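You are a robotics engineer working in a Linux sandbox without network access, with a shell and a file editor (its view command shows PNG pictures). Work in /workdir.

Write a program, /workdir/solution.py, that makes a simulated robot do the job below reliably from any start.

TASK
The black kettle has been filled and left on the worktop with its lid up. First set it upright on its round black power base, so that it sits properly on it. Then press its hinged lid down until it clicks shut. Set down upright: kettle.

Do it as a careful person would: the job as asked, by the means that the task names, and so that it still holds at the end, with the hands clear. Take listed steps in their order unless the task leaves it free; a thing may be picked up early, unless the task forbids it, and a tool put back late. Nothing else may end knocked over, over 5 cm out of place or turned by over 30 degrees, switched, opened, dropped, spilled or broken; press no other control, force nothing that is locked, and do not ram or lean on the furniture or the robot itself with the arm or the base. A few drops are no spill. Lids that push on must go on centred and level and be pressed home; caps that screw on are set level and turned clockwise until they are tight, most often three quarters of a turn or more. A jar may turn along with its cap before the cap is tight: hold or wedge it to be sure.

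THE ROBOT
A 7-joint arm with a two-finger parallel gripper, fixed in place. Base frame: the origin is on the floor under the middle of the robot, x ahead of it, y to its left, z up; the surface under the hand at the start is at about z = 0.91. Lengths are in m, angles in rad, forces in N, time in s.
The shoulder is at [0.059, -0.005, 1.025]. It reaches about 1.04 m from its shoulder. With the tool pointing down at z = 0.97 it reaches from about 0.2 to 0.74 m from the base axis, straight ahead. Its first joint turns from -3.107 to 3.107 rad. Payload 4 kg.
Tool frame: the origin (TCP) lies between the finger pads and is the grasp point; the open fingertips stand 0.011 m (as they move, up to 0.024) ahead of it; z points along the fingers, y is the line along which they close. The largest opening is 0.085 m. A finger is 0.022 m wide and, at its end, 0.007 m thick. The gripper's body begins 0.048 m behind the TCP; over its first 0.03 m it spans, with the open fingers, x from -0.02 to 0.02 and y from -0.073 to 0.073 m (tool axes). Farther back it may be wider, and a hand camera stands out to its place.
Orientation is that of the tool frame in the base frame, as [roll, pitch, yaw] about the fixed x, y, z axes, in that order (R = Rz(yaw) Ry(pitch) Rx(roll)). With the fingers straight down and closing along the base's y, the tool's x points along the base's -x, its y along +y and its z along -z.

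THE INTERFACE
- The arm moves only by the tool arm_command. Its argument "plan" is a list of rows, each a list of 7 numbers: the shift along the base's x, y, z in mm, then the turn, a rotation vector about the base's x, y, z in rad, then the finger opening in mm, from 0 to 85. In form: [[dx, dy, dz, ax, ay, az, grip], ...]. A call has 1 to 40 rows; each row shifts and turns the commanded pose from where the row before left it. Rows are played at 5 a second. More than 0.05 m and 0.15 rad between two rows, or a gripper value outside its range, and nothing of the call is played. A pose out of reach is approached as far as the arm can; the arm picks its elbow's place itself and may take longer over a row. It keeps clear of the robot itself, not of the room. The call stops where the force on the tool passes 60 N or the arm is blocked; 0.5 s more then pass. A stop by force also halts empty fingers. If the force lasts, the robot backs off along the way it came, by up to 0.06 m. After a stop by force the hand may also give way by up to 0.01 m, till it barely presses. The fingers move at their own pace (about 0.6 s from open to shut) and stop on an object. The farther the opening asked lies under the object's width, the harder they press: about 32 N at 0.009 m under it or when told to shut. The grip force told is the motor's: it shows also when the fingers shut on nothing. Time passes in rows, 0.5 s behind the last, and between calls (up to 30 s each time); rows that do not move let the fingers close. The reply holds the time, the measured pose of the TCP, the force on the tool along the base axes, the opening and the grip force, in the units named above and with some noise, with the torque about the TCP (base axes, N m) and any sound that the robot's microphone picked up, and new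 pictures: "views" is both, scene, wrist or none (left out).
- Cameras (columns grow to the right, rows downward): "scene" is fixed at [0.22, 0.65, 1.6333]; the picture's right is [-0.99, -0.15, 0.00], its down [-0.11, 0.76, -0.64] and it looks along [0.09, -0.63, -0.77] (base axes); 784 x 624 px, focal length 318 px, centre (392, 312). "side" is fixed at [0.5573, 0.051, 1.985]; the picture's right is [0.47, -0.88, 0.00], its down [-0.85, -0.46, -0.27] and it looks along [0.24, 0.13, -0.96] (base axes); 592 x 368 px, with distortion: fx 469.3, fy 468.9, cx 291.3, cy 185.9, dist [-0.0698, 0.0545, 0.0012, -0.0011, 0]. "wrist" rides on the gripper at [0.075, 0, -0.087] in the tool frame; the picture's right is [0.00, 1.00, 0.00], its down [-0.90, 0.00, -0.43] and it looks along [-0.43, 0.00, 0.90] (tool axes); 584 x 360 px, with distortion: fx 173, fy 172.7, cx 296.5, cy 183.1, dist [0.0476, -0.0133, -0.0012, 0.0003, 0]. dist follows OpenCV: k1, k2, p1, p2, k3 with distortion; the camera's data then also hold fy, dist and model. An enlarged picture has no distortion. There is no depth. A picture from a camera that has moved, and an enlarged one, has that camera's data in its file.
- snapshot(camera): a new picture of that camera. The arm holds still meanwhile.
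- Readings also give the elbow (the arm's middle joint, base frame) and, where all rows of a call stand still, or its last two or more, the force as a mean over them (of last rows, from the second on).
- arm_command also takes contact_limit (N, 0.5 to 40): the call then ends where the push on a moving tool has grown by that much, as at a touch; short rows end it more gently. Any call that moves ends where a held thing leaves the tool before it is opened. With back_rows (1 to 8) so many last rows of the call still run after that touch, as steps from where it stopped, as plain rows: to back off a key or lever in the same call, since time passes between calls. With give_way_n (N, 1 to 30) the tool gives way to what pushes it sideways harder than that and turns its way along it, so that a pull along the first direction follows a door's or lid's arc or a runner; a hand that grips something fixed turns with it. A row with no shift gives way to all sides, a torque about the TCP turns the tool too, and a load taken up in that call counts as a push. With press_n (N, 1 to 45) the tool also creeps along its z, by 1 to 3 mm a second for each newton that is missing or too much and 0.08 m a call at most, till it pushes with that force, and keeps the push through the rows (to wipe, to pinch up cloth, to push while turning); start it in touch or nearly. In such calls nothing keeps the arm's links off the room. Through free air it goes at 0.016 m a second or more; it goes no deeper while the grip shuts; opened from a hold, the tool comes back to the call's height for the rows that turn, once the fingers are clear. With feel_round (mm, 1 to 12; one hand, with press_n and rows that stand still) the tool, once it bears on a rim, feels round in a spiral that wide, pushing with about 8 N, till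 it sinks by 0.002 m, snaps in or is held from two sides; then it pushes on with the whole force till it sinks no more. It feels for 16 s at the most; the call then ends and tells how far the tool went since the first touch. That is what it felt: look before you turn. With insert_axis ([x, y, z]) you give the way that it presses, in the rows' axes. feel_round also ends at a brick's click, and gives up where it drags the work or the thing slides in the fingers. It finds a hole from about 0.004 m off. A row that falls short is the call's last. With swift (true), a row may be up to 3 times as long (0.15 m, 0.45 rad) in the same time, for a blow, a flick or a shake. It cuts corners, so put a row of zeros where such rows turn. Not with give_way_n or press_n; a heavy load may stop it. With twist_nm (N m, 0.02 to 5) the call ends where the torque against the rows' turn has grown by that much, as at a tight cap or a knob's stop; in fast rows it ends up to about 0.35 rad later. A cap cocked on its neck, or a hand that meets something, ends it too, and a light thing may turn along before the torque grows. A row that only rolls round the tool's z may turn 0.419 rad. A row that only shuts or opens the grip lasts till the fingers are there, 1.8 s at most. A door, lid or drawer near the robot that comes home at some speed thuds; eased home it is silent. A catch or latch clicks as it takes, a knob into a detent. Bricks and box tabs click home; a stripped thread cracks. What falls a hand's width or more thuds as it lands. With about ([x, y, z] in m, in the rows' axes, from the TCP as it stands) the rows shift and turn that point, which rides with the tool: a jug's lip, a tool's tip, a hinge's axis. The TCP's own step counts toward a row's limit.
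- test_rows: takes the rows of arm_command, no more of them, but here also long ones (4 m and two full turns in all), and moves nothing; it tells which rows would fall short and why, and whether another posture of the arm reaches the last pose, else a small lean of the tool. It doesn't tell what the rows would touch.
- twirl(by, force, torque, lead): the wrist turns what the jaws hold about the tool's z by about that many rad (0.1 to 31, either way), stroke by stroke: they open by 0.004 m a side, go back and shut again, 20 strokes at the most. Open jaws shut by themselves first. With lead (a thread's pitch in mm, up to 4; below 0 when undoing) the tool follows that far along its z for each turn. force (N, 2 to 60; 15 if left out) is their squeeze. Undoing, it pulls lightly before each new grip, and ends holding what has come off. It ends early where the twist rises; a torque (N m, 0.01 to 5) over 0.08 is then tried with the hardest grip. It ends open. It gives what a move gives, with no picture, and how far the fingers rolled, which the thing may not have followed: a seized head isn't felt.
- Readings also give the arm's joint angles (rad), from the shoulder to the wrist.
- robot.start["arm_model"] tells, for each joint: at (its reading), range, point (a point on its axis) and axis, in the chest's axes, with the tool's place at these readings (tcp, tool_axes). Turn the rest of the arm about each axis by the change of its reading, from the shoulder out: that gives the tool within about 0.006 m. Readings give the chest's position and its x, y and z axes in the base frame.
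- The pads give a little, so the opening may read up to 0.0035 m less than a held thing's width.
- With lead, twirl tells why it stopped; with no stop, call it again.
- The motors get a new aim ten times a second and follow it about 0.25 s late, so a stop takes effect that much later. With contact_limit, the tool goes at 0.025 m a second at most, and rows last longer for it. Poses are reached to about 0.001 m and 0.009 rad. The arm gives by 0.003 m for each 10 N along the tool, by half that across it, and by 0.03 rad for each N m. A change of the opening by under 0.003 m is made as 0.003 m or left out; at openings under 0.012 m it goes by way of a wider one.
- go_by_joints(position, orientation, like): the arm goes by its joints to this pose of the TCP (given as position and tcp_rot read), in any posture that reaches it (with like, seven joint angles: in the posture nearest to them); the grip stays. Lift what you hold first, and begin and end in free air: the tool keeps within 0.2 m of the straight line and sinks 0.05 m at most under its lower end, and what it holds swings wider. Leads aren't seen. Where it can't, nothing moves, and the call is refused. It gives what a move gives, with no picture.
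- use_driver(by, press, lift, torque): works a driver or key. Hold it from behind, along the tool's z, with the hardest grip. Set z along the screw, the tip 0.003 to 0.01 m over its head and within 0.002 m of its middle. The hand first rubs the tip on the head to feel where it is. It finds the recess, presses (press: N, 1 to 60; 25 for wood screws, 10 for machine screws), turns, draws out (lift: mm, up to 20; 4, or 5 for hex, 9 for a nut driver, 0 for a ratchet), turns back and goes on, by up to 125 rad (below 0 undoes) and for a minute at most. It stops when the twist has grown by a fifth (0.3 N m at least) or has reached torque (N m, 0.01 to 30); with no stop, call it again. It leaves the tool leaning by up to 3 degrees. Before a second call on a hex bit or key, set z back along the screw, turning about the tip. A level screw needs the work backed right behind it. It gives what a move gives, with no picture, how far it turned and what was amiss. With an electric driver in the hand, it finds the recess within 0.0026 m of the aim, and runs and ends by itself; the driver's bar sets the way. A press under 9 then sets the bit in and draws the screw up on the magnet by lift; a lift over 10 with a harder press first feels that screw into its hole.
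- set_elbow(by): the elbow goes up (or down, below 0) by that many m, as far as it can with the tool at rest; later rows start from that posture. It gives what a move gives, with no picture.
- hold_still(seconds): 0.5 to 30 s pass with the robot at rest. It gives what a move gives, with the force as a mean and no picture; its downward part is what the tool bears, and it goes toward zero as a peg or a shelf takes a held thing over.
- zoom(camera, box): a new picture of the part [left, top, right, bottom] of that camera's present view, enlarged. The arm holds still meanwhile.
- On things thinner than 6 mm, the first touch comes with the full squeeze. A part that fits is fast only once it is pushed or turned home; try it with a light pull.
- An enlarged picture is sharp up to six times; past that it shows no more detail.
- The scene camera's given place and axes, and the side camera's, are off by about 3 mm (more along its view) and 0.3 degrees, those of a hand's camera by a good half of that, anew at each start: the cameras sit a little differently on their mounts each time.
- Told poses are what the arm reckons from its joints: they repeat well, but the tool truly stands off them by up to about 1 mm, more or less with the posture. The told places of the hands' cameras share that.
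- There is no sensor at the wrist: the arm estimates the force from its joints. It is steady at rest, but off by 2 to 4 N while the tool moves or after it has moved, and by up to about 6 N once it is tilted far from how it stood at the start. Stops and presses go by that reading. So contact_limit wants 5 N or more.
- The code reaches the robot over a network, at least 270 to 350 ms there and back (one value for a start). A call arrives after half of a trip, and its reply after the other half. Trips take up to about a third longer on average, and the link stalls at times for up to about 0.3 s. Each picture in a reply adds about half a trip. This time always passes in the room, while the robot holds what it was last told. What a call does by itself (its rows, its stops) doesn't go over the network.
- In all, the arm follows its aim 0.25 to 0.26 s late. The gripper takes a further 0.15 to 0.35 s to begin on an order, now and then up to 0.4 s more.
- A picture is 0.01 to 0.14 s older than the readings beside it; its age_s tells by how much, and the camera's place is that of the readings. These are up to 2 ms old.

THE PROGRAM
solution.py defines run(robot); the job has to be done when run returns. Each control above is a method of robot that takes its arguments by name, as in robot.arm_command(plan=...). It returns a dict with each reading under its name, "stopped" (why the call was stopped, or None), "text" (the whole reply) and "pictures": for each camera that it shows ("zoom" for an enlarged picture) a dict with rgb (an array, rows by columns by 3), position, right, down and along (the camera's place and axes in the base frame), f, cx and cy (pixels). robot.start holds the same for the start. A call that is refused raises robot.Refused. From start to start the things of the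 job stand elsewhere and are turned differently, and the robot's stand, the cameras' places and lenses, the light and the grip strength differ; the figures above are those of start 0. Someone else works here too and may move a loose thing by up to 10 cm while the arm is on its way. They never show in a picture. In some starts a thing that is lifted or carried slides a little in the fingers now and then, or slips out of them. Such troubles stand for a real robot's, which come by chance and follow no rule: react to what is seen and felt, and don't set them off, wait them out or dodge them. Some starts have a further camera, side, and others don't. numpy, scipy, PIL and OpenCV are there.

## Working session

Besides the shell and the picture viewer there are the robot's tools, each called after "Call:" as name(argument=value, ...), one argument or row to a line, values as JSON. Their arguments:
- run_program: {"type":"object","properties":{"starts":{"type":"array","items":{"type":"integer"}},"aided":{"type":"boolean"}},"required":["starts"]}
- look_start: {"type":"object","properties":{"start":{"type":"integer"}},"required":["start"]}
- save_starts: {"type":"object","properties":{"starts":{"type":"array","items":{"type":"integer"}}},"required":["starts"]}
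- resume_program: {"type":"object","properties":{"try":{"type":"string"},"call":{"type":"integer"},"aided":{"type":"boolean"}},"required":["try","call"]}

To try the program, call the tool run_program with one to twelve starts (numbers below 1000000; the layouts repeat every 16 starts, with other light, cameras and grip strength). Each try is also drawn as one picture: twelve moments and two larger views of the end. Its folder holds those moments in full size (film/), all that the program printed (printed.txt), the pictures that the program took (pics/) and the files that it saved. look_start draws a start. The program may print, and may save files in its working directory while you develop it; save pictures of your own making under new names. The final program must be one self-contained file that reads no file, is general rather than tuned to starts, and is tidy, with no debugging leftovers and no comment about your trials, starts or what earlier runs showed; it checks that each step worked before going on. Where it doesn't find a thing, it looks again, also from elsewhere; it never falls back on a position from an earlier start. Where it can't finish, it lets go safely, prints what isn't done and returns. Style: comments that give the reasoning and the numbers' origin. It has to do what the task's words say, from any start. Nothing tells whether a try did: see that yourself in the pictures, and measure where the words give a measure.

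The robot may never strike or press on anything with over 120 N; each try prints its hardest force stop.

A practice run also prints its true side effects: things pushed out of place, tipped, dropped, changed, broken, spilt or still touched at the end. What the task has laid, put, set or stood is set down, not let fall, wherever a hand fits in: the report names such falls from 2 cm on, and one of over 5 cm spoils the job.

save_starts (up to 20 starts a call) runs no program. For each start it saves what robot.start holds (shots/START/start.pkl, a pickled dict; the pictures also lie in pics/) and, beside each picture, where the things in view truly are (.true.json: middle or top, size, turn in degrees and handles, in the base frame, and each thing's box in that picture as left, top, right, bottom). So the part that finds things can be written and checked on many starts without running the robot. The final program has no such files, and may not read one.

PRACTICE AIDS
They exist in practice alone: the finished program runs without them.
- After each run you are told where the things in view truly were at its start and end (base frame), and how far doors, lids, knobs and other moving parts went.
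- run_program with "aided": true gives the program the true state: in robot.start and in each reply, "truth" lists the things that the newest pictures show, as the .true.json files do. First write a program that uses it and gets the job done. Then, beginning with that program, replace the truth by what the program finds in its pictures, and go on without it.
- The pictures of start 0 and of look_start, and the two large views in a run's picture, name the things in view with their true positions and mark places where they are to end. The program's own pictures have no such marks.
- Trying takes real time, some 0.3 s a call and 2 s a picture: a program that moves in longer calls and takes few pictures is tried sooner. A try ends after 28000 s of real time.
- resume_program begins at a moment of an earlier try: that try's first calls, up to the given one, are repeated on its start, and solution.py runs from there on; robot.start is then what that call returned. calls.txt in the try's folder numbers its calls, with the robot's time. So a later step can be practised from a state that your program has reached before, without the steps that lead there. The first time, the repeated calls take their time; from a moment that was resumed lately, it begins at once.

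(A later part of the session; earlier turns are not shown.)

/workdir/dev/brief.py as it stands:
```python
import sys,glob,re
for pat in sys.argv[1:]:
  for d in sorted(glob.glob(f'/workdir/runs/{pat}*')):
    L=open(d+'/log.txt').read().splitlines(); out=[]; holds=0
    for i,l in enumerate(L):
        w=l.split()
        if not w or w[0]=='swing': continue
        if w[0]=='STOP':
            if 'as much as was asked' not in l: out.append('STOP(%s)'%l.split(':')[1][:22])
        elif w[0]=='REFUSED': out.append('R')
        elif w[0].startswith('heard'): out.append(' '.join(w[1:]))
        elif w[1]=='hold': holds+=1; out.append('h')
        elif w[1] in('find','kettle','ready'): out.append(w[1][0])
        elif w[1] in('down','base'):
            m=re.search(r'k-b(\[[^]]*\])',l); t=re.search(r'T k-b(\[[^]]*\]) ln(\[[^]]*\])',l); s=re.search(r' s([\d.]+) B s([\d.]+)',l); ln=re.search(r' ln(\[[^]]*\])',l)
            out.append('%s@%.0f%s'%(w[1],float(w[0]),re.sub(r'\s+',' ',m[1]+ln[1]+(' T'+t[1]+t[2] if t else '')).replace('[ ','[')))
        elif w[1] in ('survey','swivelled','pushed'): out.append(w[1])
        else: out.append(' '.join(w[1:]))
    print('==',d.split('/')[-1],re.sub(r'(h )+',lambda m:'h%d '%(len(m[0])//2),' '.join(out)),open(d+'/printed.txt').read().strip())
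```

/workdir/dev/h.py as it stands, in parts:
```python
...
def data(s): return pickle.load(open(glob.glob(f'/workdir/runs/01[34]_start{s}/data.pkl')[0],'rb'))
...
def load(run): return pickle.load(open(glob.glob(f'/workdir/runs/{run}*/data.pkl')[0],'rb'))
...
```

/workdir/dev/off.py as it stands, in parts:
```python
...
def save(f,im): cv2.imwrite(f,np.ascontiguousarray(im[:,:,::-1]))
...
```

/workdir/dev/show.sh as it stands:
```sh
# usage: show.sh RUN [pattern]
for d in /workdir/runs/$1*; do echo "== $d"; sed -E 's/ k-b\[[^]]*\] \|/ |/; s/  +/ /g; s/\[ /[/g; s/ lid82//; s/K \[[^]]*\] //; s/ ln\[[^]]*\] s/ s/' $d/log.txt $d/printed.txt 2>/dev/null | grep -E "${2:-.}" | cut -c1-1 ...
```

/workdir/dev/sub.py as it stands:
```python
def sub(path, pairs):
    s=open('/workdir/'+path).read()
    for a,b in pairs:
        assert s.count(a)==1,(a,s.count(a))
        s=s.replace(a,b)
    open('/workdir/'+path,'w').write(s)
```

```bash
cd /workdir && python3 dev/brief.py 039; sh dev/show.sh 039_start113; cat runs/039_start113/calls.txt | cut -c1-200; sh dev/show.sh 038_start105 | head -40
```

```text
== 039_start109 survey f k base@22[-179 307 0][0. -0.] route [-150.0, 145.0, 90.0] [-43.0, 41.0, 90.0] [17.0, 16.0, 90.0] 1.0 r h14 down@105[-15 3 28][2.7 0.5] STOP( the held thing left t) f k base@131[1 4 15][-1. -0.8] r pushed click 167.3 pressed 1.0 -3.72 10.4 15.0 f k base@186[0 5 16][-0.2 0.4] Done; lean 0.5
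== 039_start110 survey f k base@23[-103 297 0][-0. 0.] route [-71.0, 197.0, 129.0] [-20.0, 56.0, 129.0] [16.0, 17.0, 129.0] 1.0 r h11 down@87[2 3 15][1.1 -0.1] f k base@116[-1 7 17][0.2 0.2] r pushed click 155.8 pressed 1.0 -2.25 18.2 21.0 f k base@176[2 6 14][0.3 0.8] Done; lean 0.8
== 039_start111 survey f k base@21[-136 255 0][0. 0.] swivel 24.22 101.15 39.74 r swivelled f k base@59[-137 261 0][0. 0.] route [-139.0, 156.0, 116.0] [-39.0, 44.0, 116.0] 0.0 r h10 down@125[0 1 18][0.8 0.3] f k base@154[1 0 14][-0.2 0.1] r pushed click 184.9 pressed 1.0 -0.0 2.7 3.0 f k base@204[3 -1 12][-0.5 0.2] Done; lean 0.6
== 039_start112 survey f k base@26[-38 363 0][-0. -0.] route [-162.0, 132.0, 105.0] [-46.0, 37.0, 105.0] [16.0, 17.0, 105.0] 1.0 r h15 down@109[2 2 21][0.5 0.8] f k base@134[2 4 20][0.7 3.9] route [-162.0, 133.0, 105.0] [-46.0, 38.0, 105.0] 0.0 r h6 down@191[-163 135 2][0.7 -0.1] f k base@210[-162 133 0][0. -0.] route [-162.0, 133.0, 105.0] [-46.0, 38.0, 105.0] [16.0, 17.0, 105.0] 1.0 r h2 down@241[-163 133 16][0.6 0.8] f k base@260[-146 140 0][-0. -0.] route [-162.0, 133.0, 105.0] [-46.0, 38.0, 105.0] [16.0, 17.0, 105.0] 1.0 r h10 down@320[5 2 21][0.6 1.2] f k base@345[6 -2 20][0.7 3.7] r pushed click 382.4 pressed 1.0 -2.79 13.8 15.0 f k base@402[4 -1 20][-0.1 3.3] Done; lean 3.3
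== 039_start113 survey f k base@28[-157 464 0][-0. -0.] swivel -65.99 30.86 51.21 STOP( the arm was blocked; ) STOP( the force on the tool) Not done: the way up is blocked
== 039_start114 survey f k base@24[-164 317 0][-0. -0.] route [-85.0, 187.0, 126.0] [-6.0, 59.0, 126.0] [15.0, 18.0, 126.0] 1.0 r h13 down@96[2 4 15][1.1 0. ] f k base@122[2 6 13][-0.1 0. ] r pushed click 159.0 pressed 1.0 0.81 9.7 12.0 f k base@179[4 4 11][0.1 0.3] Done; lean 0.3
== 039_start115 survey f k base@23[-30 346 0][0. -0.] route [-170.0, 122.0, 119.0] [-48.0, 35.0, 119.0] 0.0 r h12 down@92[0 0 16][1. 0.1] f k base@116[-2 2 15][-0.3 -0. ] r pushed click 153.5 pressed 1.0 -2.34 15.3 18.0 f k base@172[-3 3 15][-1.5 -0.1] Done; lean 1.5
== 039_start116 survey f k base@23[-188 322 0][0. -0.] route [-175.0, 108.0, 121.0] [-58.0, 14.0, 121.0] 0.0 r h11 down@93[-1 -1 16][0.8 -0.2] f k base@117[-3 2 16][-0.3 0.3] r pushed click 156.3 pressed 1.0 -2.82 13.5 18.0 f k base@176[-4 2 15][-1.2 -0.2] Done; lean 1.2
== /workdir/runs/039_start113
 swing [-1.2 0.1 -1.6 1.1 0.1 2. 2.8] [-0. -0.4 0. 2.2 -0.2 0. 0.2] far top 1.40 low 1.16
 swing [-0. -0.4 0. 2.2 -0.2 0. 0.2] [-0.2 -0.4 0. 1.8 -0. 0.9 0.1] far top 1.43 low 1.25
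 16.5 survey y-105 s0.46 B s0.50 | F[2 2 0] g85.1/0
 swing [-0.2 -0.4 0. 1.8 -0. 0.9 0.1] [0.6 -0.5 0. 1.9 0.3 0.8 -0.3] far top 1.43 low 1.26
 22.1 find 0.55 0.56 0.52
 22.1 kettle y-106 s0.55 B s0.50 | F[2 1 0] g85.1/0
 swing [0.6 -0.5 0. 1.9 0.3 0.8 -0.3] [-0.3 -0.2 0. 1.7 -0.1 0.8 0.1] far top 1.45 low 1.26
 27.8 base y-106 s0.55 B s0.72 | F[0 3 0] g85.1/0
 27.8 swivel -65.99 30.86 51.21
 swing [-0.3 -0.2 0. 1.7 -0.1 0.8 0.1] [-0.3 0.4 -0. 0.8 -0.6 1.6 1.1] far top 1.51 low 1.26
 STOP stopped in row 5: the arm was blocked; the commanded pose is now the measured one
 STOP stopped in row 4: the force on the tool passed its limit at 60 N (the readings are from af
Not done: the way up is blocked
1 4.0 s arm_command
2 13.1 s go_by_joints
3 16.5 s go_by_joints
4 16.8 s snapshot
5 17.3 s snapshot
6 22.1 s go_by_joints
7 22.4 s zoom
8 22.9 s zoom
9 27.8 s go_by_joints
10 28.1 s snapshot
11 28.6 s snapshot
12 29.2 s zoom
13 29.7 s zoom
14 33.7 s go_by_joints
15 35.4 s arm_command
16 37.1 s arm_command
== /workdir/runs/038_start105
 swing [-1.7 -0.1 -1.5 1.1 -0.1 2.1 -3. ] [-0. -0.4 0.1 2.2 0.1 0. -0.1] far top 1.40 low 1.18
 swing [-0. -0.4 0.1 2.2 0.1 0. -0.1] [-0.2 -0.4 0. 1.8 -0.1 0.9 0.1] far top 1.43 low 1.25
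 16.1 survey y-59 s0.43 B s0.40 | F[3 4 0] g85.1/0
 swing [-0.2 -0.4 0. 1.8 -0.1 0.9 0.1] [0.2 -0.4 -0. 1.8 0. 0.9 -0.1] far top 1.43 low 1.26
 20.9 find 0.49 0.42 0.36
 20.9 kettle y-58 s0.49 B s0.40 | F[1 1 -1] g85.1/0
 swing [0.2 -0.4 -0. 1.8 0. 0.9 -0.1] [-0.2 -0.1 0. 1.6 -0. 0.8 0.1] far top 1.45 low 1.26
 25.4 base y-58 s0.49 B s0.73 | F[1 3 0] g85.1/0
 25.4 swivel -70.6 -41.11 51.06
 swing [-0.2 -0.1 0. 1.6 -0. 0.8 0.1] [-0.5 0.4 -0. 0.9 -0.6 1.6 1. ] far top 1.51 low 1.25
 34.2 ready y-58 s0.58 B s0.73 | F[0 -3 -3] g42.0/0 q[-0.6 0.9 -0.2 0.8 -0.5 1.6 1.9]
 46.8 swivelled y-129 s0.58 B s0.73 | F[3 -2 -1] g23.2/19 q[-0.4 -0. -0.2 2.2 -0.7 0.3 1. ]
 swing [-0.5 -0.3 -0. 1.6 -0.4 1.3 0.6] [0.2 -0.4 -0. 1.7 0. 1. -0.1] far top 1.41 low 1.25
 57.7 find 0.44 0.21 0.41
 57.7 kettle y-130 s0.44 B s0.73 | F[2 1 -1] g42.0/0
 swing [0.2 -0.4 -0. 1.7 0. 1. -0.1] [-0.2 -0.1 0. 1.6 -0.1 0.8 0.1] far top 1.45 low 1.26
 62.3 base y-130 s0.44 B s0.72 | F[3 4 0] g42.0/0
 62.3 swivel -61.36 -61.47 50.68
 swing [-0.2 -0.1 0. 1.6 -0.1 0.8 0.1] [0.3 -0.3 -0. 1.6 0.3 1.3 -0.5] far top 1.45 low 1.26
 70.0 ready y-129 s0.56 B s0.72 | F[2 2 -1] g42.0/0 q[0. -0.2 -0.2 2.4 0.6 0.4 -0.9]
 82.0 swivelled y168 s0.56 B s0.72 | F[0 -2 2] g23.2/24 q[0.5 0.5 -0.3 1.6 0.7 1.6 -2.3]
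 swing [0.6 0.1 -0.5 1.2 0.8 1.7 -1.3] [0.2 -0.4 -0. 1.7 0. 1. -0.1] far top 1.50 low 1.25
 95.4 find 0.51 0.45 0.43
 95.4 kettle y166 s0.51 B s0.72 | F[3 1 1] g41.6/0
 swing [0.2 -0.4 -0. 1.7 0. 1. -0.1] [-0.2 -0.1 0. 1.6 -0.1 0.8 0.1] far top 1.45 low 1.26
 99.8 base y166 s0.51 B s0.73 | F[3 2 0] g41.6/0
 99.8 route [-154.0, 117.0, 93.0] [-59.0, 1.0, 93.0] 0.0
 swing [-0.2 -0.1 0. 1.6 -0.1 0.8 0.1] [-0. -0.4 0. 2.2 -0.1 0. 0.1] far top 1.44 low 1.25
 swing [-0. -0.4 0. 2.2 -0.1 0. 0.1] [-1.7 0.6 -1.9 1.5 -0.3 1.2 1.4] far top 1.44 low 1.06
115.9 moved 0.24 [-4.83, -1.98, 0.0]
 swing [-1.8 0.6 -1.9 1.6 -0.3 1.2 1.4] [0.1 -0.4 -0.1 2.2 -0.2 0. 0.1] far top 1.40 low 1.06
 swing [0.1 -0.4 -0.1 2.2 -0.2 0. 0.1] [0.2 -0.4 -0. 1.7 0. 1. -0.1] far top 1.42 low 1.25
130.5 find 0.41 0.04 0.51
130.5 kettle y-175 s0.51 B s0.73 | F[1 1 -1] g46.7/0
 swing [0.2 -0.4 -0. 1.7 0. 1. -0.1] [-0.2 -0.1 0. 1.6 -0.1 0.8 0.1] far top 1.45 low 1.26
135.1 base y-175 s0.51 B s0.74 | F[1 4 0] g46.7/0
135.1 route [-170.0, 115.0, 93.0] [-57.0, 16.0, 93.0] 0.0
 swing [-0.2 -0.1 0. 1.6 -0.1 0.8 0.1] [-0.1 -0.4 0.1 2.2 -0. 0. 0. ] far top 1.45 low 1.25
 swing [-0.1 -0.4 0.1 2.2 -0. 0. 0. ] [-1.5 0.6 -1.6 1.4 -0.3 1.3 1.5] far top 1.44 low 1.09
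```

View /workdir/runs/039_start113/film.png

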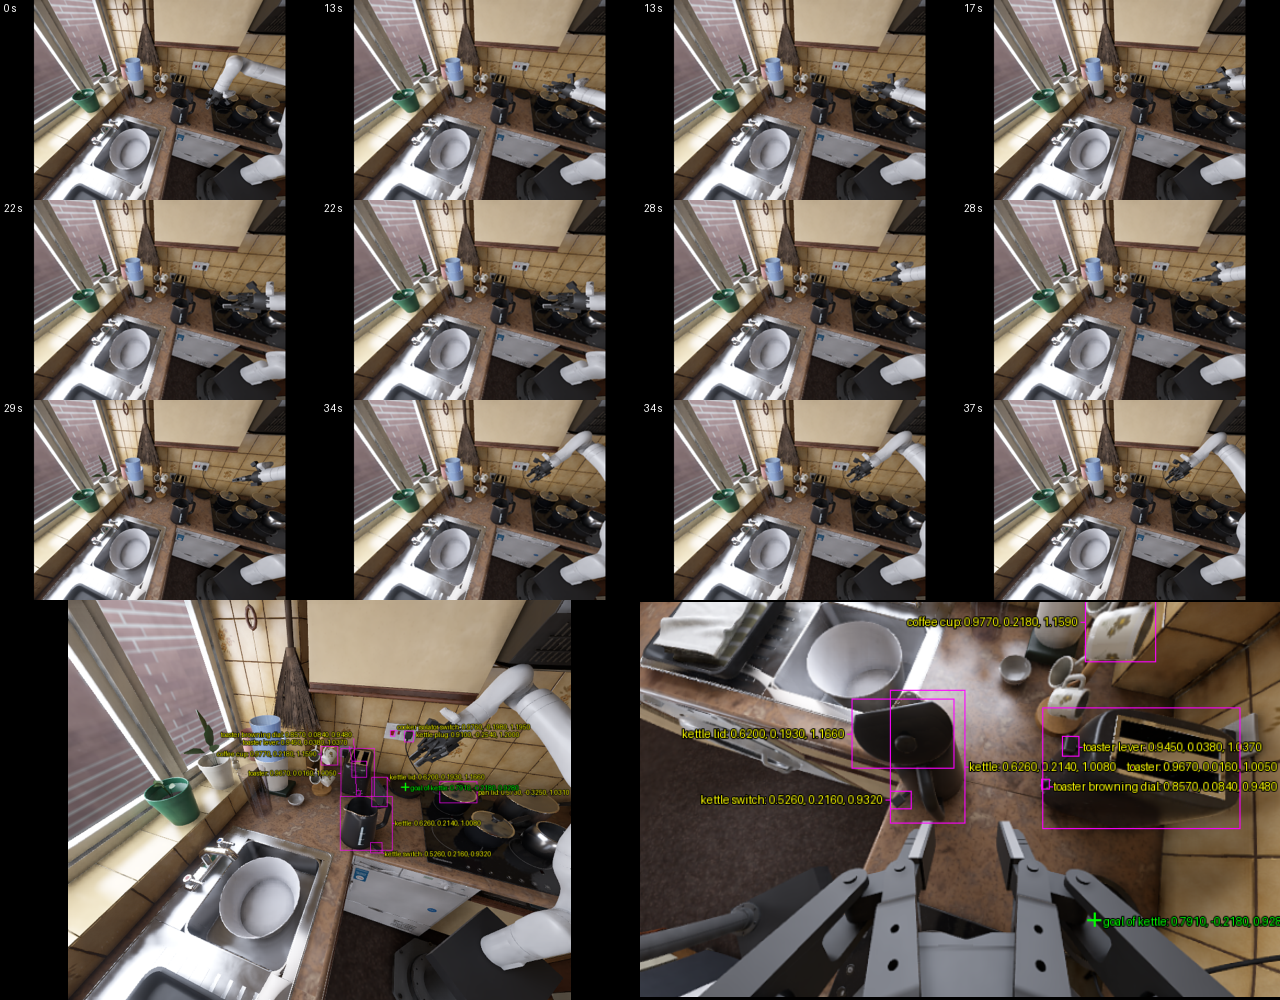

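```bash
cd /workdir && ls runs/039_start113 runs/039_start113/film; python3 - <<'E'
import glob
from PIL import Image
fs=sorted(glob.glob('/workdir/runs/039_start113/film/*'))
im=Image.open(fs[-1] if 'scene' in fs[-1] else fs[-2]); print(fs[-3:], im.size)
E
```

```text
runs/039_start113:
calls.txt
data.pkl
film
film.png
log.txt
pics
printed.txt
solution.py

runs/039_start113/film:
00_0s.png
01_13s.png
02_13s.png
03_17s.png
04_22s.png
05_22s.png
06_28s.png
07_28s.png
08_29s.png
09_34s.png
10_34s.png
11_37s.png
['/workdir/runs/039_start113/film/09_34s.png', '/workdir/runs/039_start113/film/10_34s.png', '/workdir/runs/039_start113/film/11_37s.png'] (640, 400)
```

```bash
cd /workdir && python3 - <<'E'
from PIL import Image
im=Image.open('runs/039_start113/film/11_37s.png'); print(im.size)
im.crop((300,20,600,260)).resize((1200,960),Image.LANCZOS).save('m.png')
E
ls dev; python3 - <<'E'
import json,glob,numpy as np
for s in range(16):
    names={}
    for f in glob.glob(f'/workdir/shots/{s}/pics/*.true.json'):
        d=json.load(open(f))
        d=d if isinstance(d,list) else d.get('things',d)
        for t in d: names[t['name']]=t
    g=lambda n: np.round(names[n].get('centre') or names[n].get('middle') or names[n].get('top'),3) if n in names else None
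    print(s,g('hob power key'),g('toaster'),g('kettle'),g('kettle base'),[n for n in names if 'cupb' in n or 'hood' in n])
E
```

```text
(640, 400)
b1.py
b2.py
b3.py
brief.py
build.sh
clr.py
e1.py
e2.py
e3.py
e4.py
e5.py
e6.py
e7.py
e8.py
grips.py
h.py
hook.py
kin.py
lib.py
lid.py
mos.py
off.py
p1.py
q1.py
r1.py
s1.py
s2.py
s3.py
s4.py
s5.py
s6.py
s7.py
shape0.py
show.sh
sub.py
t1.py
t10.py
t11.py
t12.py
t2.py
t3.py
t4.py
t5.py
t6.py
t7.py
t8.py
t9.py
tri.py
v13.py
vg.py
x1.py
x2.py
x3.py
x_moved.py
0 [ 0.367 -0.063  0.916] None [0.781 0.251 1.008] [ 0.841 -0.134  0.927] []
1 [ 0.296 -0.063  0.916] None [0.626 0.214 1.008] [ 0.791 -0.218  0.928] []
2 [ 0.332 -0.028  0.916] None [0.625 0.229 1.008] [ 0.805 -0.117  0.921] []
3 [ 0.332 -0.028  0.916] None [0.744 0.271 1.008] [ 0.805 -0.08   0.921] []
4 [ 0.367 -0.063  0.916] None [0.661 0.187 1.008] [ 0.882 -0.136  0.927] []
5 None None [ 0.519 -0.42   1.008] [ 0.489 -0.777  0.927] []
6 [ 0.367 -0.063  0.916] None [0.738 0.204 1.008] [ 0.9   -0.153  0.927] []
7 [ 0.332 -0.028  0.916] None [0.634 0.078 1.008] [ 0.893 -0.135  0.927] []
8 [ 0.402 -0.098  0.916] None [0.785 0.226 1.008] [ 0.856 -0.115  0.927] []
9 [ 0.332 -0.098  0.916] None [0.615 0.059 1.008] [ 0.845 -0.165  0.927] []
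10 [ 0.332 -0.098  0.916] None [0.668 0.201 1.008] [ 0.756 -0.107  0.921] []
11 [ 0.367 -0.063  0.916] None [0.672 0.208 1.008] [ 0.824 -0.093  0.921] []
12 [ 0.332 -0.028  0.916] None [0.636 0.203 1.008] [ 0.769 -0.042  0.921] []
13 [ 0.367 -0.063  0.916] None [0.68  0.1   1.008] [ 0.887 -0.221  0.927] []
14 [ 0.332 -0.098  0.916] None [0.71  0.178 1.008] [ 0.823 -0.149  0.921] []
15 [ 0.332 -0.028  0.916] None [0.704 0.152 1.008] [ 0.814 -0.121  0.927] []
```

View /workdir/m.png

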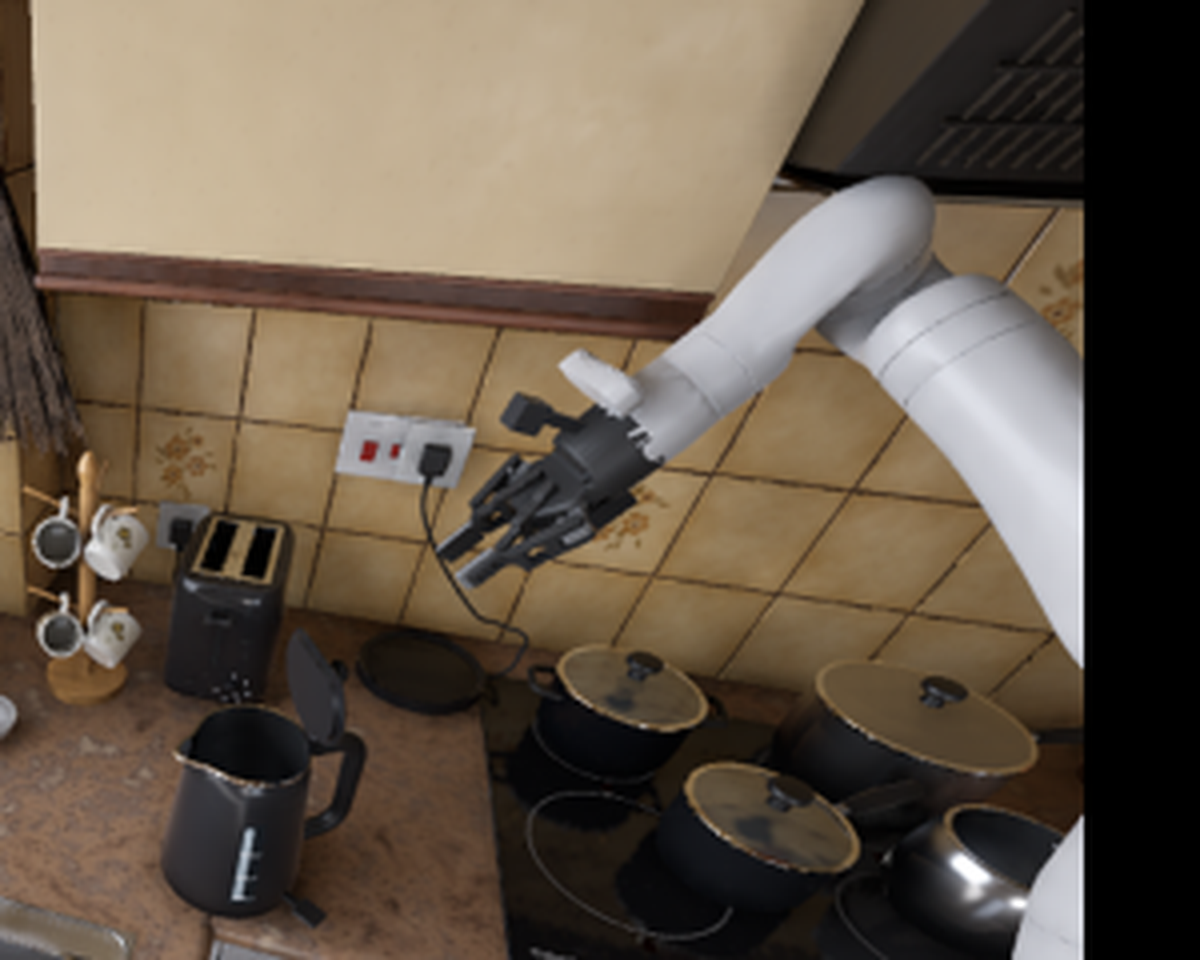

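```bash
cd /workdir && python3 - <<'E'
import pickle,numpy as np,cv2
ims=[]
for s in (1,5,8,12):
    st=pickle.load(open(f'shots/{s}/start.pkl','rb')); p=st['pictures']['scene']
    print(s,p['position'],np.round(p['along'],2),p['f'],p['rgb'].shape,'dist' in p)
    ims.append(cv2.resize(p['rgb'],(784,624)))
cv2.imwrite('m.png',np.vstack([np.hstack(ims[:2]),np.hstack(ims[2:])])[...,::-1])
E
```

```text
1 [0.22   0.65   1.7933] [ 0.33 -0.27 -0.9 ] 301.9 (624, 784, 3) False
5 [0.05   0.65   1.6333] [ 0.51 -0.68 -0.53] 303.0 (624, 784, 3) False
8 [0.05   0.65   1.7933] [ 0.64 -0.66 -0.4 ] 378.0 (624, 784, 3) False
12 [0.22   0.5    1.6333] [ 0.33 -0.28 -0.9 ] 321.0 (624, 784, 3) False
```

View /workdir/m.png

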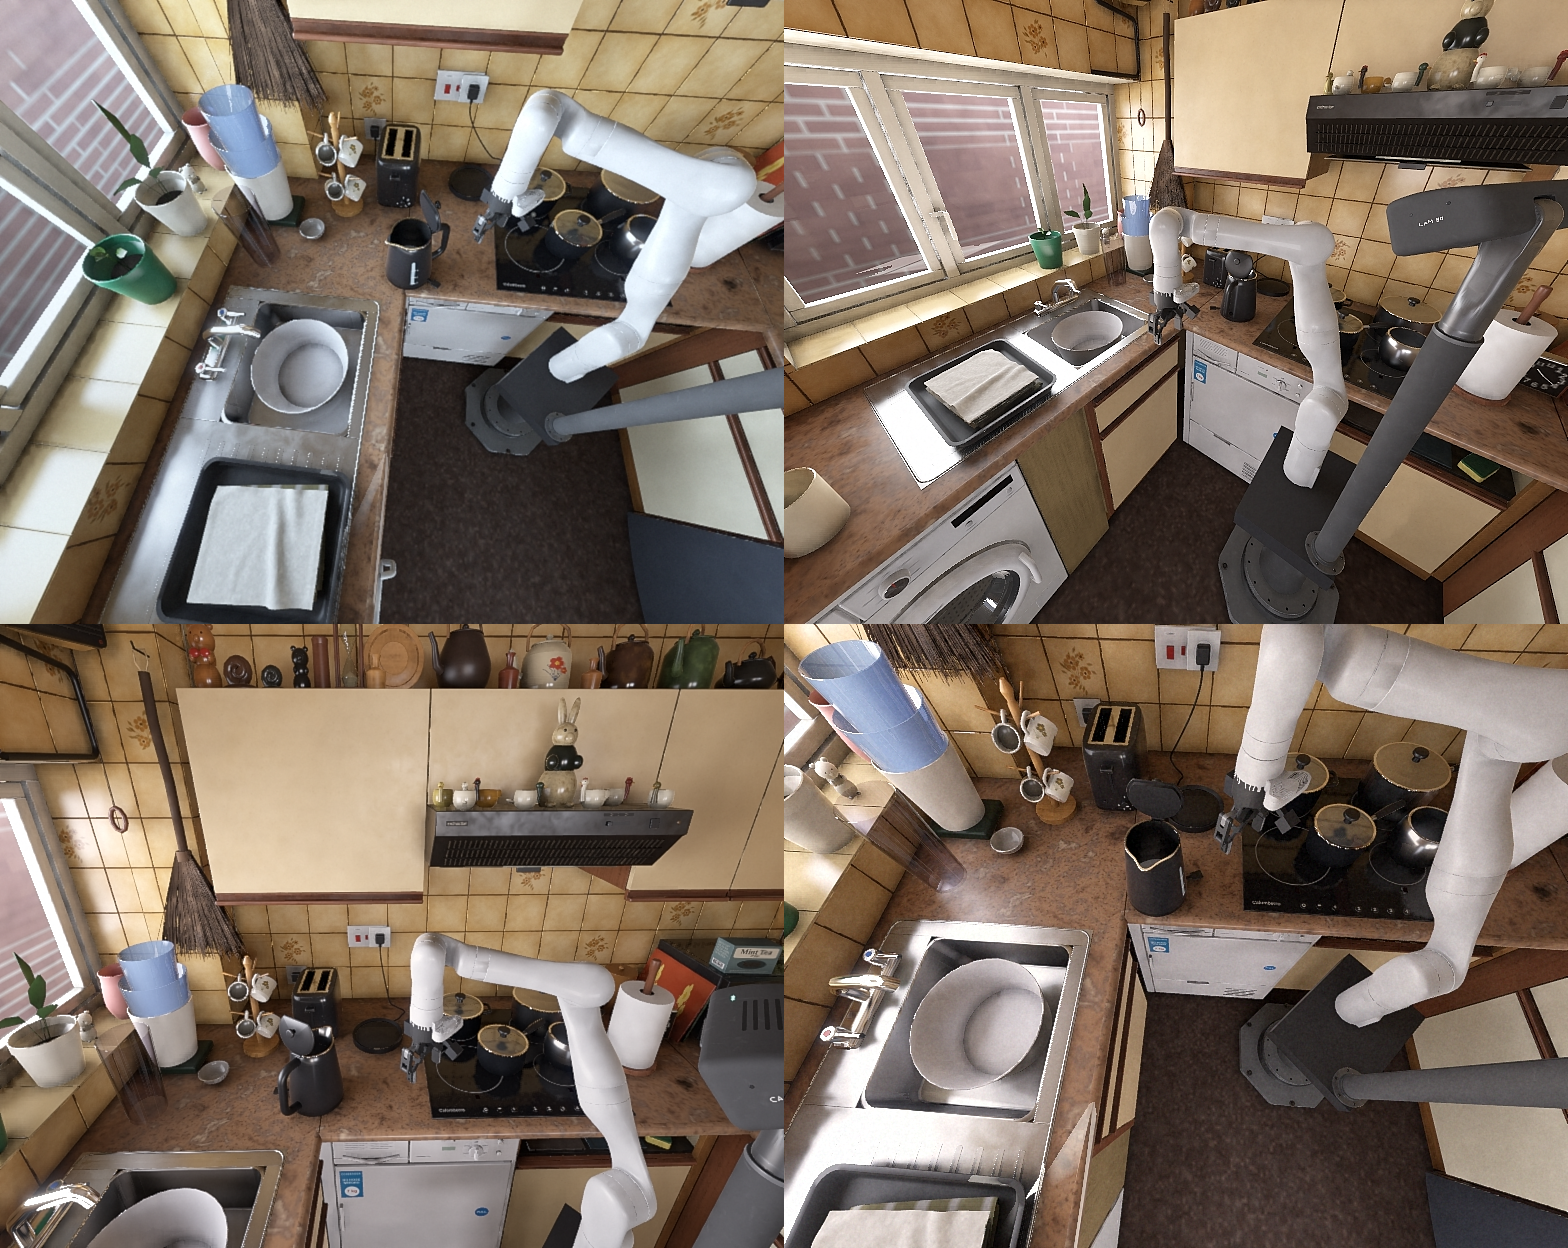

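```bash
cd /workdir && cat > dev/room.py <<'E'
import pickle,numpy as np,json,glob
def things(s):
    names={}
    for f in glob.glob(f'/workdir/shots/{s}/pics/*.true.json'):
        d=json.load(open(f)); d=d if isinstance(d,list) else d.get('things',d)
        for t in d: names[t['name']]=t
    return names
def frame(s):
    "base -> kitchen (u along wall to the right, w toward wall), origin at hob power key"
    s%=16
    if s==5:
        n=things(5); return None
    k=np.array(things(s)['hob power key']['centre']); c=np.sqrt(.5)
    return np.array([[-c,-c,0],[c,-c,0],[0,0,1]]), np.r_[k[:2],0]
if __name__=='__main__':
    for s in (5,8): print(s,{k:(np.round(v.get('centre',v.get('top')),3).tolist(),v.get('yaw')) for k,v in things(s).items()})
E
python3 dev/room.py
```

```text
5 {'kettle': ([0.519, -0.42, 1.008], 92.0), 'kettle base': ([0.489, -0.777, 0.927], -165.0), 'kettle lid': ([0.518, -0.398, 1.166], None)}
8 {'kettle': ([0.785, 0.226, 1.008], 105.0), 'kettle base': ([0.856, -0.115, 0.927], -169.0), 'kettle lid': ([0.779, 0.246, 1.166], None), 'hob power key': ([0.402, -0.098, 0.916], None), 'hob minus key': ([0.374, -0.127, 0.916], None), 'hob plus key': ([0.346, -0.155, 0.916], None), 'hob one zone key': ([0.303, -0.197, 0.916], None), 'pan lid': ([0.474, -0.304, 1.021], -135.0), 'dryer dial': ([0.407, -0.079, 0.762], None), 'dryer water tank': ([0.707, 0.06, 0.762], None), 'hob two zone key': ([0.275, -0.226, 0.916], None), 'saucepan': ([0.457, -0.357, 0.967], -107.0)}
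```

```bash
cd /workdir && grep -h -o "'hob power key'[^}]*" -r runs/03[0-7]*start{21,37}/log.txt | head -2; python3 - <<'E'
import pickle,glob,numpy as np
for d in glob.glob('/workdir/runs/03*_start21')+glob.glob('/workdir/runs/03*_start37'):
    S=pickle.load(open(d+'/data.pkl','rb'))
    T=S[-1]['truth']
    for k in T:
        if 'hob' in k or 'toaster' in k or 'socket' in k or 'plug' in k or 'isol' in k: print(k,T[k].get('centre'),T[k].get('yaw'),T[k].get('size'))
    break
E
```

```text
(no output)
```

```bash
cd /workdir && python3 - <<'E'
import pickle,glob,numpy as np
for d in sorted(glob.glob('/workdir/runs/0[23]*_start*')):
    s=int(d.split('start')[1])
    if s%16 not in (5,1): continue
    try: S=pickle.load(open(d+'/data.pkl','rb')); T=S[-1]['truth']
    except Exception as e: continue
    if not T: continue
    print(d)
    for k in T:
        if 'power key' in k or 'toaster'==k or 'socket' in k or 'plug' in k or 'isol' in k or 'pan' in k: print('  ',k,T[k].get('centre'),T[k].get('yaw'),T[k].get('size'))
E
```

```text
/workdir/runs/030_start17
   hob power key [0.296, -0.063, 0.916] None None
   pan lid [0.573, -0.325, 1.031] -135.0 [0.168, 0.168, 0.048]
   saucepan [0.351, -0.322, 0.967] -107.0 [0.263, 0.152, 0.102]
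   stew pan [0.573, -0.325, 0.964] -135.0 [0.238, 0.164, 0.095]
   kettle plug [0.91, -0.254, 1.2] -135.0 [0.036, 0.04, 0.043]
   toaster [0.967, 0.016, 1.005] -135.0 [0.16, 0.24, 0.19]
   kettle socket switch [0.952, -0.222, 1.2] None None
   cooker isolator switch [0.976, -0.198, 1.195] None None
/workdir/runs/030_start21
/workdir/runs/034_start21
   hob power key [0.215, -0.304, 0.916] None None
   pan lid [0.12, -0.5, 1.021] -180.0 [0.156, 0.156, 0.048]
   stew pan [0.225, -0.685, 0.964] 180.0 [0.238, 0.164, 0.095]
   kettle plug [0.514, -0.873, 1.2] -180.0 [0.036, 0.04, 0.043]
   saucepan [0.071, -0.526, 0.967] -152.0 [0.263, 0.152, 0.102]
   kettle socket switch [0.566, -0.881, 1.2] None None
   toaster [0.745, -0.722, 1.005] 180.0 [0.16, 0.24, 0.19]
   cooker isolator switch [0.6, -0.881, 1.195] None None
   toaster plug [0.855, -0.885, 1.03] 180.0 [0.036, 0.04, 0.043]
/workdir/runs/035_start37
   hob power key [0.215, -0.304, 0.916] None None
   pan lid [0.12, -0.5, 1.021] -180.0 [0.156, 0.156, 0.048]
   stew pan [0.225, -0.685, 0.964] 180.0 [0.238, 0.164, 0.095]
   kettle plug [0.514, -0.873, 1.2] -180.0 [0.036, 0.04, 0.043]
   saucepan [0.071, -0.526, 0.967] -152.0 [0.263, 0.152, 0.102]
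   kettle socket switch [0.566, -0.881, 1.2] None None
   toaster [0.745, -0.722, 1.005] 180.0 [0.16, 0.24, 0.19]
   cooker isolator switch [0.6, -0.881, 1.195] None None
```

```bash
cd /workdir && python3 - <<'E'
exec(open('dev/sub.py').read())
sub('dev/room.py',[("        n=things(5); return None","        return np.array([[-1.,0,0],[0,-1,0],[0,0,1]]), np.array([0.215,-0.304,0])")])
E
cat > dev/tri2.py <<'E'
import sys; sys.path.insert(0,'/workdir/dev')
from room import *
def ray(s,px):
    p=pickle.load(open(f'/workdir/shots/{s}/start.pkl','rb'))['pictures']['scene']; R,o=frame(s)
    d=np.array(p['right'])*(px[0]-p['cx'])/p['f']+np.array(p['down'])*(px[1]-p['cy'])/p['f']+p['along']
    return R@(np.array(p['position'])-o), R@d/np.linalg.norm(d)
def tri(obs):
    A=np.zeros((3,3));b=np.zeros(3);rs=[ray(*o) for o in obs]
    for e,d in rs: M=np.eye(3)-np.outer(d,d);A+=M;b+=M@e
    x=np.linalg.solve(A,b); return x.round(3),[round(np.linalg.norm(np.cross(x-e,d)),3) for e,d in rs]
print('cupb R',tri([(1,(561,53)),(5,(519,187)),(8,(421,278))]))
print('cupb L',tri([(1,(294,41)),(5,(391,175)),(8,(214,278))]))
print('hood top L',tri([(5,(526,96)),(8,(434,189))]))
print('hood fascia L',tri([(5,(525,112)),(8,(434,213))]))
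print('hood bottom L',tri([(5,(523,152)),(8,(429,242))]))
for s in (0,1,5,8,9,2): R,o=frame(s); print(s,'robot at',(R@-o).round(3))
R,o=frame(1)
for n,p in dict(plug=[0.91,-0.254,1.2],toaster=[0.967,0.016,1.005],stew=[0.573,-0.325,0.964],sauce=[0.351,-0.322,.967],sw=[0.976,-0.198,1.195]).items(): print(n,(R@(np.array(p)-o)).round(3))
E
python3 dev/tri2.py; python3 - <<'E'
import pickle,numpy as np
st=pickle.load(open('/workdir/shots/1/start.pkl','rb'))
print(st['arm_model'])
E
cat runs/039_start113/log.txt | tail -4
```

```text
cupb R (array([-0.174,  0.269,  1.443]), [np.float64(0.005), np.float64(0.003), np.float64(0.007)])
cupb L (array([-0.777,  0.288,  1.434]), [np.float64(0.011), np.float64(0.005), np.float64(0.014)])
hood top L (array([-0.167,  0.135,  1.707]), [np.float64(0.003), np.float64(0.003)])
hood fascia L (array([-0.163,  0.129,  1.661]), [np.float64(0.005), np.float64(0.005)])
hood bottom L (array([-0.166,  0.216,  1.562]), [np.float64(0.006), np.float64(0.006)])
0 robot at [ 0.215 -0.304  0.   ]
1 robot at [ 0.165 -0.254  0.   ]
5 robot at [ 0.215 -0.304  0.   ]
8 robot at [ 0.215 -0.354  0.   ]
9 robot at [ 0.165 -0.304  0.   ]
2 robot at [ 0.215 -0.255  0.   ]
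plug [-0.299  0.569  1.2  ]
toaster [-0.53   0.419  1.005]
stew [-0.011  0.381  0.964]
sauce [0.144 0.222 0.967]
sw [-0.385  0.576  1.195]
{'at': [-0.30281, 0.39008, -0.77824, 1.21423, 0.27053, 1.63799, 2.72219], 'range': [[-3.05433, 3.05433], [-2.19911, 2.19911], [-3.05433, 3.05433], [0.03491, 2.53073], [-3.05433, 3.05433], [-2.04204, 2.04204], [-3.05433, 3.05433]], 'point': [[0.06, 0.0, -0.1284], [0.0584, -0.0051, 0.0], [0.1328, -0.0351, 0.1946], [0.2066, -0.0534, 0.3909], [0.3941, 0.0365, 0.407], [0.4906, 0.0794, 0.4143], [0.4908, 0.0798, 0.2468]], 'axis': [[0.0, 0.0, 1.0], [0.2982, 0.9545, 0.0], [-0.3629, 0.1134, -0.9249], [-0.4073, 0.8734, 0.2669], [-0.912, -0.4042, -0.069], [-0.4052, 0.9142, 0.0003], [-0.0016, -0.0011, 1.0]], 'slides': [False, False, False, False, False, False, False], 'tcp': [0.4911, 0.0799, 0.1048], 'tool_axes': [[-1.0, 0.0021, -0.0016], [0.0021, 1.0, 0.0011], [0.0016, 0.0011, -1.0]]}
 27.8 swivel    -65.99 30.86 51.21
   swing [-0.3 -0.2  0.   1.7 -0.1  0.8  0.1] [-0.3  0.4 -0.   0.8 -0.6  1.6  1.1] far top 1.51 low 1.26
   STOP stopped in row 5: the arm was blocked; the commanded pose is now the measured one
   STOP stopped in row 4: the force on the tool passed its limit at 60 N (the readings are from af
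```

```bash
cd /workdir && cat dev/kin.py dev/clr.py | head -120; cat dev/grips.py | head -20
```

```text
import numpy as np,pickle
from scipy.spatial.transform import Rotation as Rot
np.set_printoptions(precision=3,suppress=True,linewidth=200)
class Kin:
    def __init__(s,m,chest=(0,0,1.0249)):
        s.at=np.array(m['at']); s.lim=np.array(m['range']); s.P=np.array(m['point'])+chest; s.A=np.array(m['axis']); s.A/=np.linalg.norm(s.A,axis=1)[:,None]
        s.tcp=np.array(m['tcp'])+chest; s.R0=np.array(m['tool_axes']).T
    def fk(s,q):
        R=np.eye(3); t=np.zeros(3); P=[];A=[]
        for i in range(7):
            P.append(R@s.P[i]+t); A.append(R@s.A[i])
            r=Rot.from_rotvec(s.A[i]*(q[i]-s.at[i])).as_matrix()
            t=t+R@(s.P[i]-r@s.P[i]); R=R@r
        return R@s.tcp+t,R@s.R0,np.array(P),np.array(A)
    def jac(s,q):
        p,R,P,A=s.fk(q); return p,R,np.vstack([np.cross(A,p-P).T,A.T])
    def ik(s,p,R,q0=None,ref=None):
        b=np.arctan2(p[1],p[0])
        ref=np.array([b,0.6,0,1.3,0,0.8,0.]) if ref is None else ref
        q=ref.copy() if q0 is None else np.array(q0,float)
        w=np.array([0,0,1,0,0.05,0,0.02])
        for it in range(300):
            pp,RR,J=s.jac(q); e=np.r_[p-pp,Rot.from_matrix(R@RR.T).as_rotvec()]
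            Jp=J.T@np.linalg.inv(J@J.T+1e-4*np.eye(6))
            dq=Jp@e+0.3*(np.eye(7)-Jp@J)@(w*(ref-q))*(it<280)
            q+=dq*min(1,0.2/np.abs(dq).max())
        return q,np.linalg.norm(e)
from h import *
from scipy.spatial import ConvexHull,cKDTree
def dense(p,s=0.003):
    H=ConvexHull(p,qhull_options='QJ'); out=[]
    for a,b,c in p[H.simplices]:
        n=int(max(np.linalg.norm(a-b),np.linalg.norm(a-c),np.linalg.norm(b-c))/s)+1
        i,j=np.mgrid[:n+1,:n+1]; m=i+j<=n; out.append(a+np.outer(i[m]/n,b-a)+np.outer(j[m]/n,c-a))
    out=np.vstack(out); return out[np.unique(np.round(out/s*1.5),axis=0,return_index=True)[1]]
def ktree(lid):
    P=kettle_parts(lid); return dict(body=cKDTree(np.vstack([dense(p) for p in P[:3]])),lid=cKDTree(np.vstack([dense(p) for p in P[3:5]])),handle=cKDTree(np.vstack([dense(p) for p in P[5:]])))
KT=ktree(LID_UP); HC={}
def hand(g):
    if g not in HC:
        P=hand_parts(g); HC[g]=(np.vstack([dense(P[i],0.004) for i in(0,2)]),np.vstack([dense(P[i],0.006) for i in(1,3,4,5,6,7,8)]))
    return HC[g]
def aim(az,pitch,roll=0):
    z=level(np.array(az))*np.cos(pitch)-UP*np.sin(pitch); y=-level(np.array(az)+np.pi/2)
    return np.column_stack([np.cross(y,z),y,z])@turn(roll*UP)
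def clear(p,R,g,T=KT):
    pads,rest=[x@R.T+p for x in hand(g)]; al=np.vstack([pads,rest]); f=lambda k,x:min(50,int(1000*T[k].query(x,distance_upper_bound=0.05)[0].clip(0,1).min()))
    return f('body',al),f('lid',al),f('handle',rest),f('handle',pads)
if __name__=='__main__':
    print('pinch: side angle, (body,lid,handle-rest,handle-pads)')
    for pitch,h,dep in ((40,0.10,0),(40,0.10,-0.008),(30,0.10,-0.008),(40,0.085,-0.008),(50,0.09,-0.008),(20,0.11,-0.008)):
        print(pitch,h,dep,[(d,)+clear(np.array([0.1255,0,h])+dep*aim(deg(180+d),deg(pitch))[:,2],aim(deg(180+d),deg(pitch)),0.042) for d in (0,20,40,60,80,90,100,110)])
    print('lift')
    for pitch,roll,h in ((30,35,0.1),(30,-35,0.1),(25,35,0.1),(20,40,0.1),(15,45,0.1),(30,35,0.09),(30,35,0.095),(40,35,.1)):
        for d in (90,100):
            R=aim(deg(180+d),deg(pitch),deg(roll)); p=np.array([0.1255,0,h])+0.003*R[:,2]; t=level(deg(180.+d))
            print(pitch,roll,h,d,'x.out %.2f'%R[0,0],[clear(p-s*t,R,0.053) for s in (0,0.015,0.03,0.05,0.08)])
import glob,re,sys,numpy as np
np.set_printoptions(precision=1,suppress=True,linewidth=200)
def vec(s): return np.array(s.split(),float)
for d in sorted(glob.glob('/workdir/runs/0*')):
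    if int(d.split('/')[-1][:3])<int(sys.argv[1]): continue
    f=glob.glob(d+'/log.txt')+glob.glob(d+'/printed.txt')
    rows=[]
    for l in open(f[0]):
        m=re.match(r'\s*([\d.]+) (ready|hold|down|lost)\s.* y(-?\d+) .*eK\[([^]]*)\] ey(\S+) .*T k-b\[([^]]*)\] ln\[([^]]*)\].* g([\d.]+)/(\d+)',l)
        if m: rows.append((m[2],float(m[3]),vec(m[4]),float(m[5]),vec(m[6]),vec(m[7]),float(m[8]),int(m[9]),float(m[1])))
    for i,r in enumerate(rows[:-1]):
        if r[0]=='ready' and rows[i+1][0]=='hold':
            H=[]
            for h in rows[i+1:]:
                if h[0]!='hold': break
                H.append(h)
            y=np.radians(r[1]); e=r[2]; dep=e[0]*np.sin(y)-e[1]*np.cos(y); rad=e[0]*np.cos(y)+e[1]*np.sin(y)
            print('%-12s t%3d dep%+.0f rad%+.0f z%+.0f | z0 %2d dz%2d dyaw%+3.0f ln%s g%.1f/%d |'%(d.split('/')[-1],r[8],dep,rad,e[2],r[4][2],H[0][4][2]-r[4][2],((H[0][1]-H[0][3])-(r[1]-r[3])+180)%360-180,H[0][5],H[0][6],H[0][7]),' '.join('%.0f/%d'%(h[6],h[4][2]) for h in H[1:9]))
```

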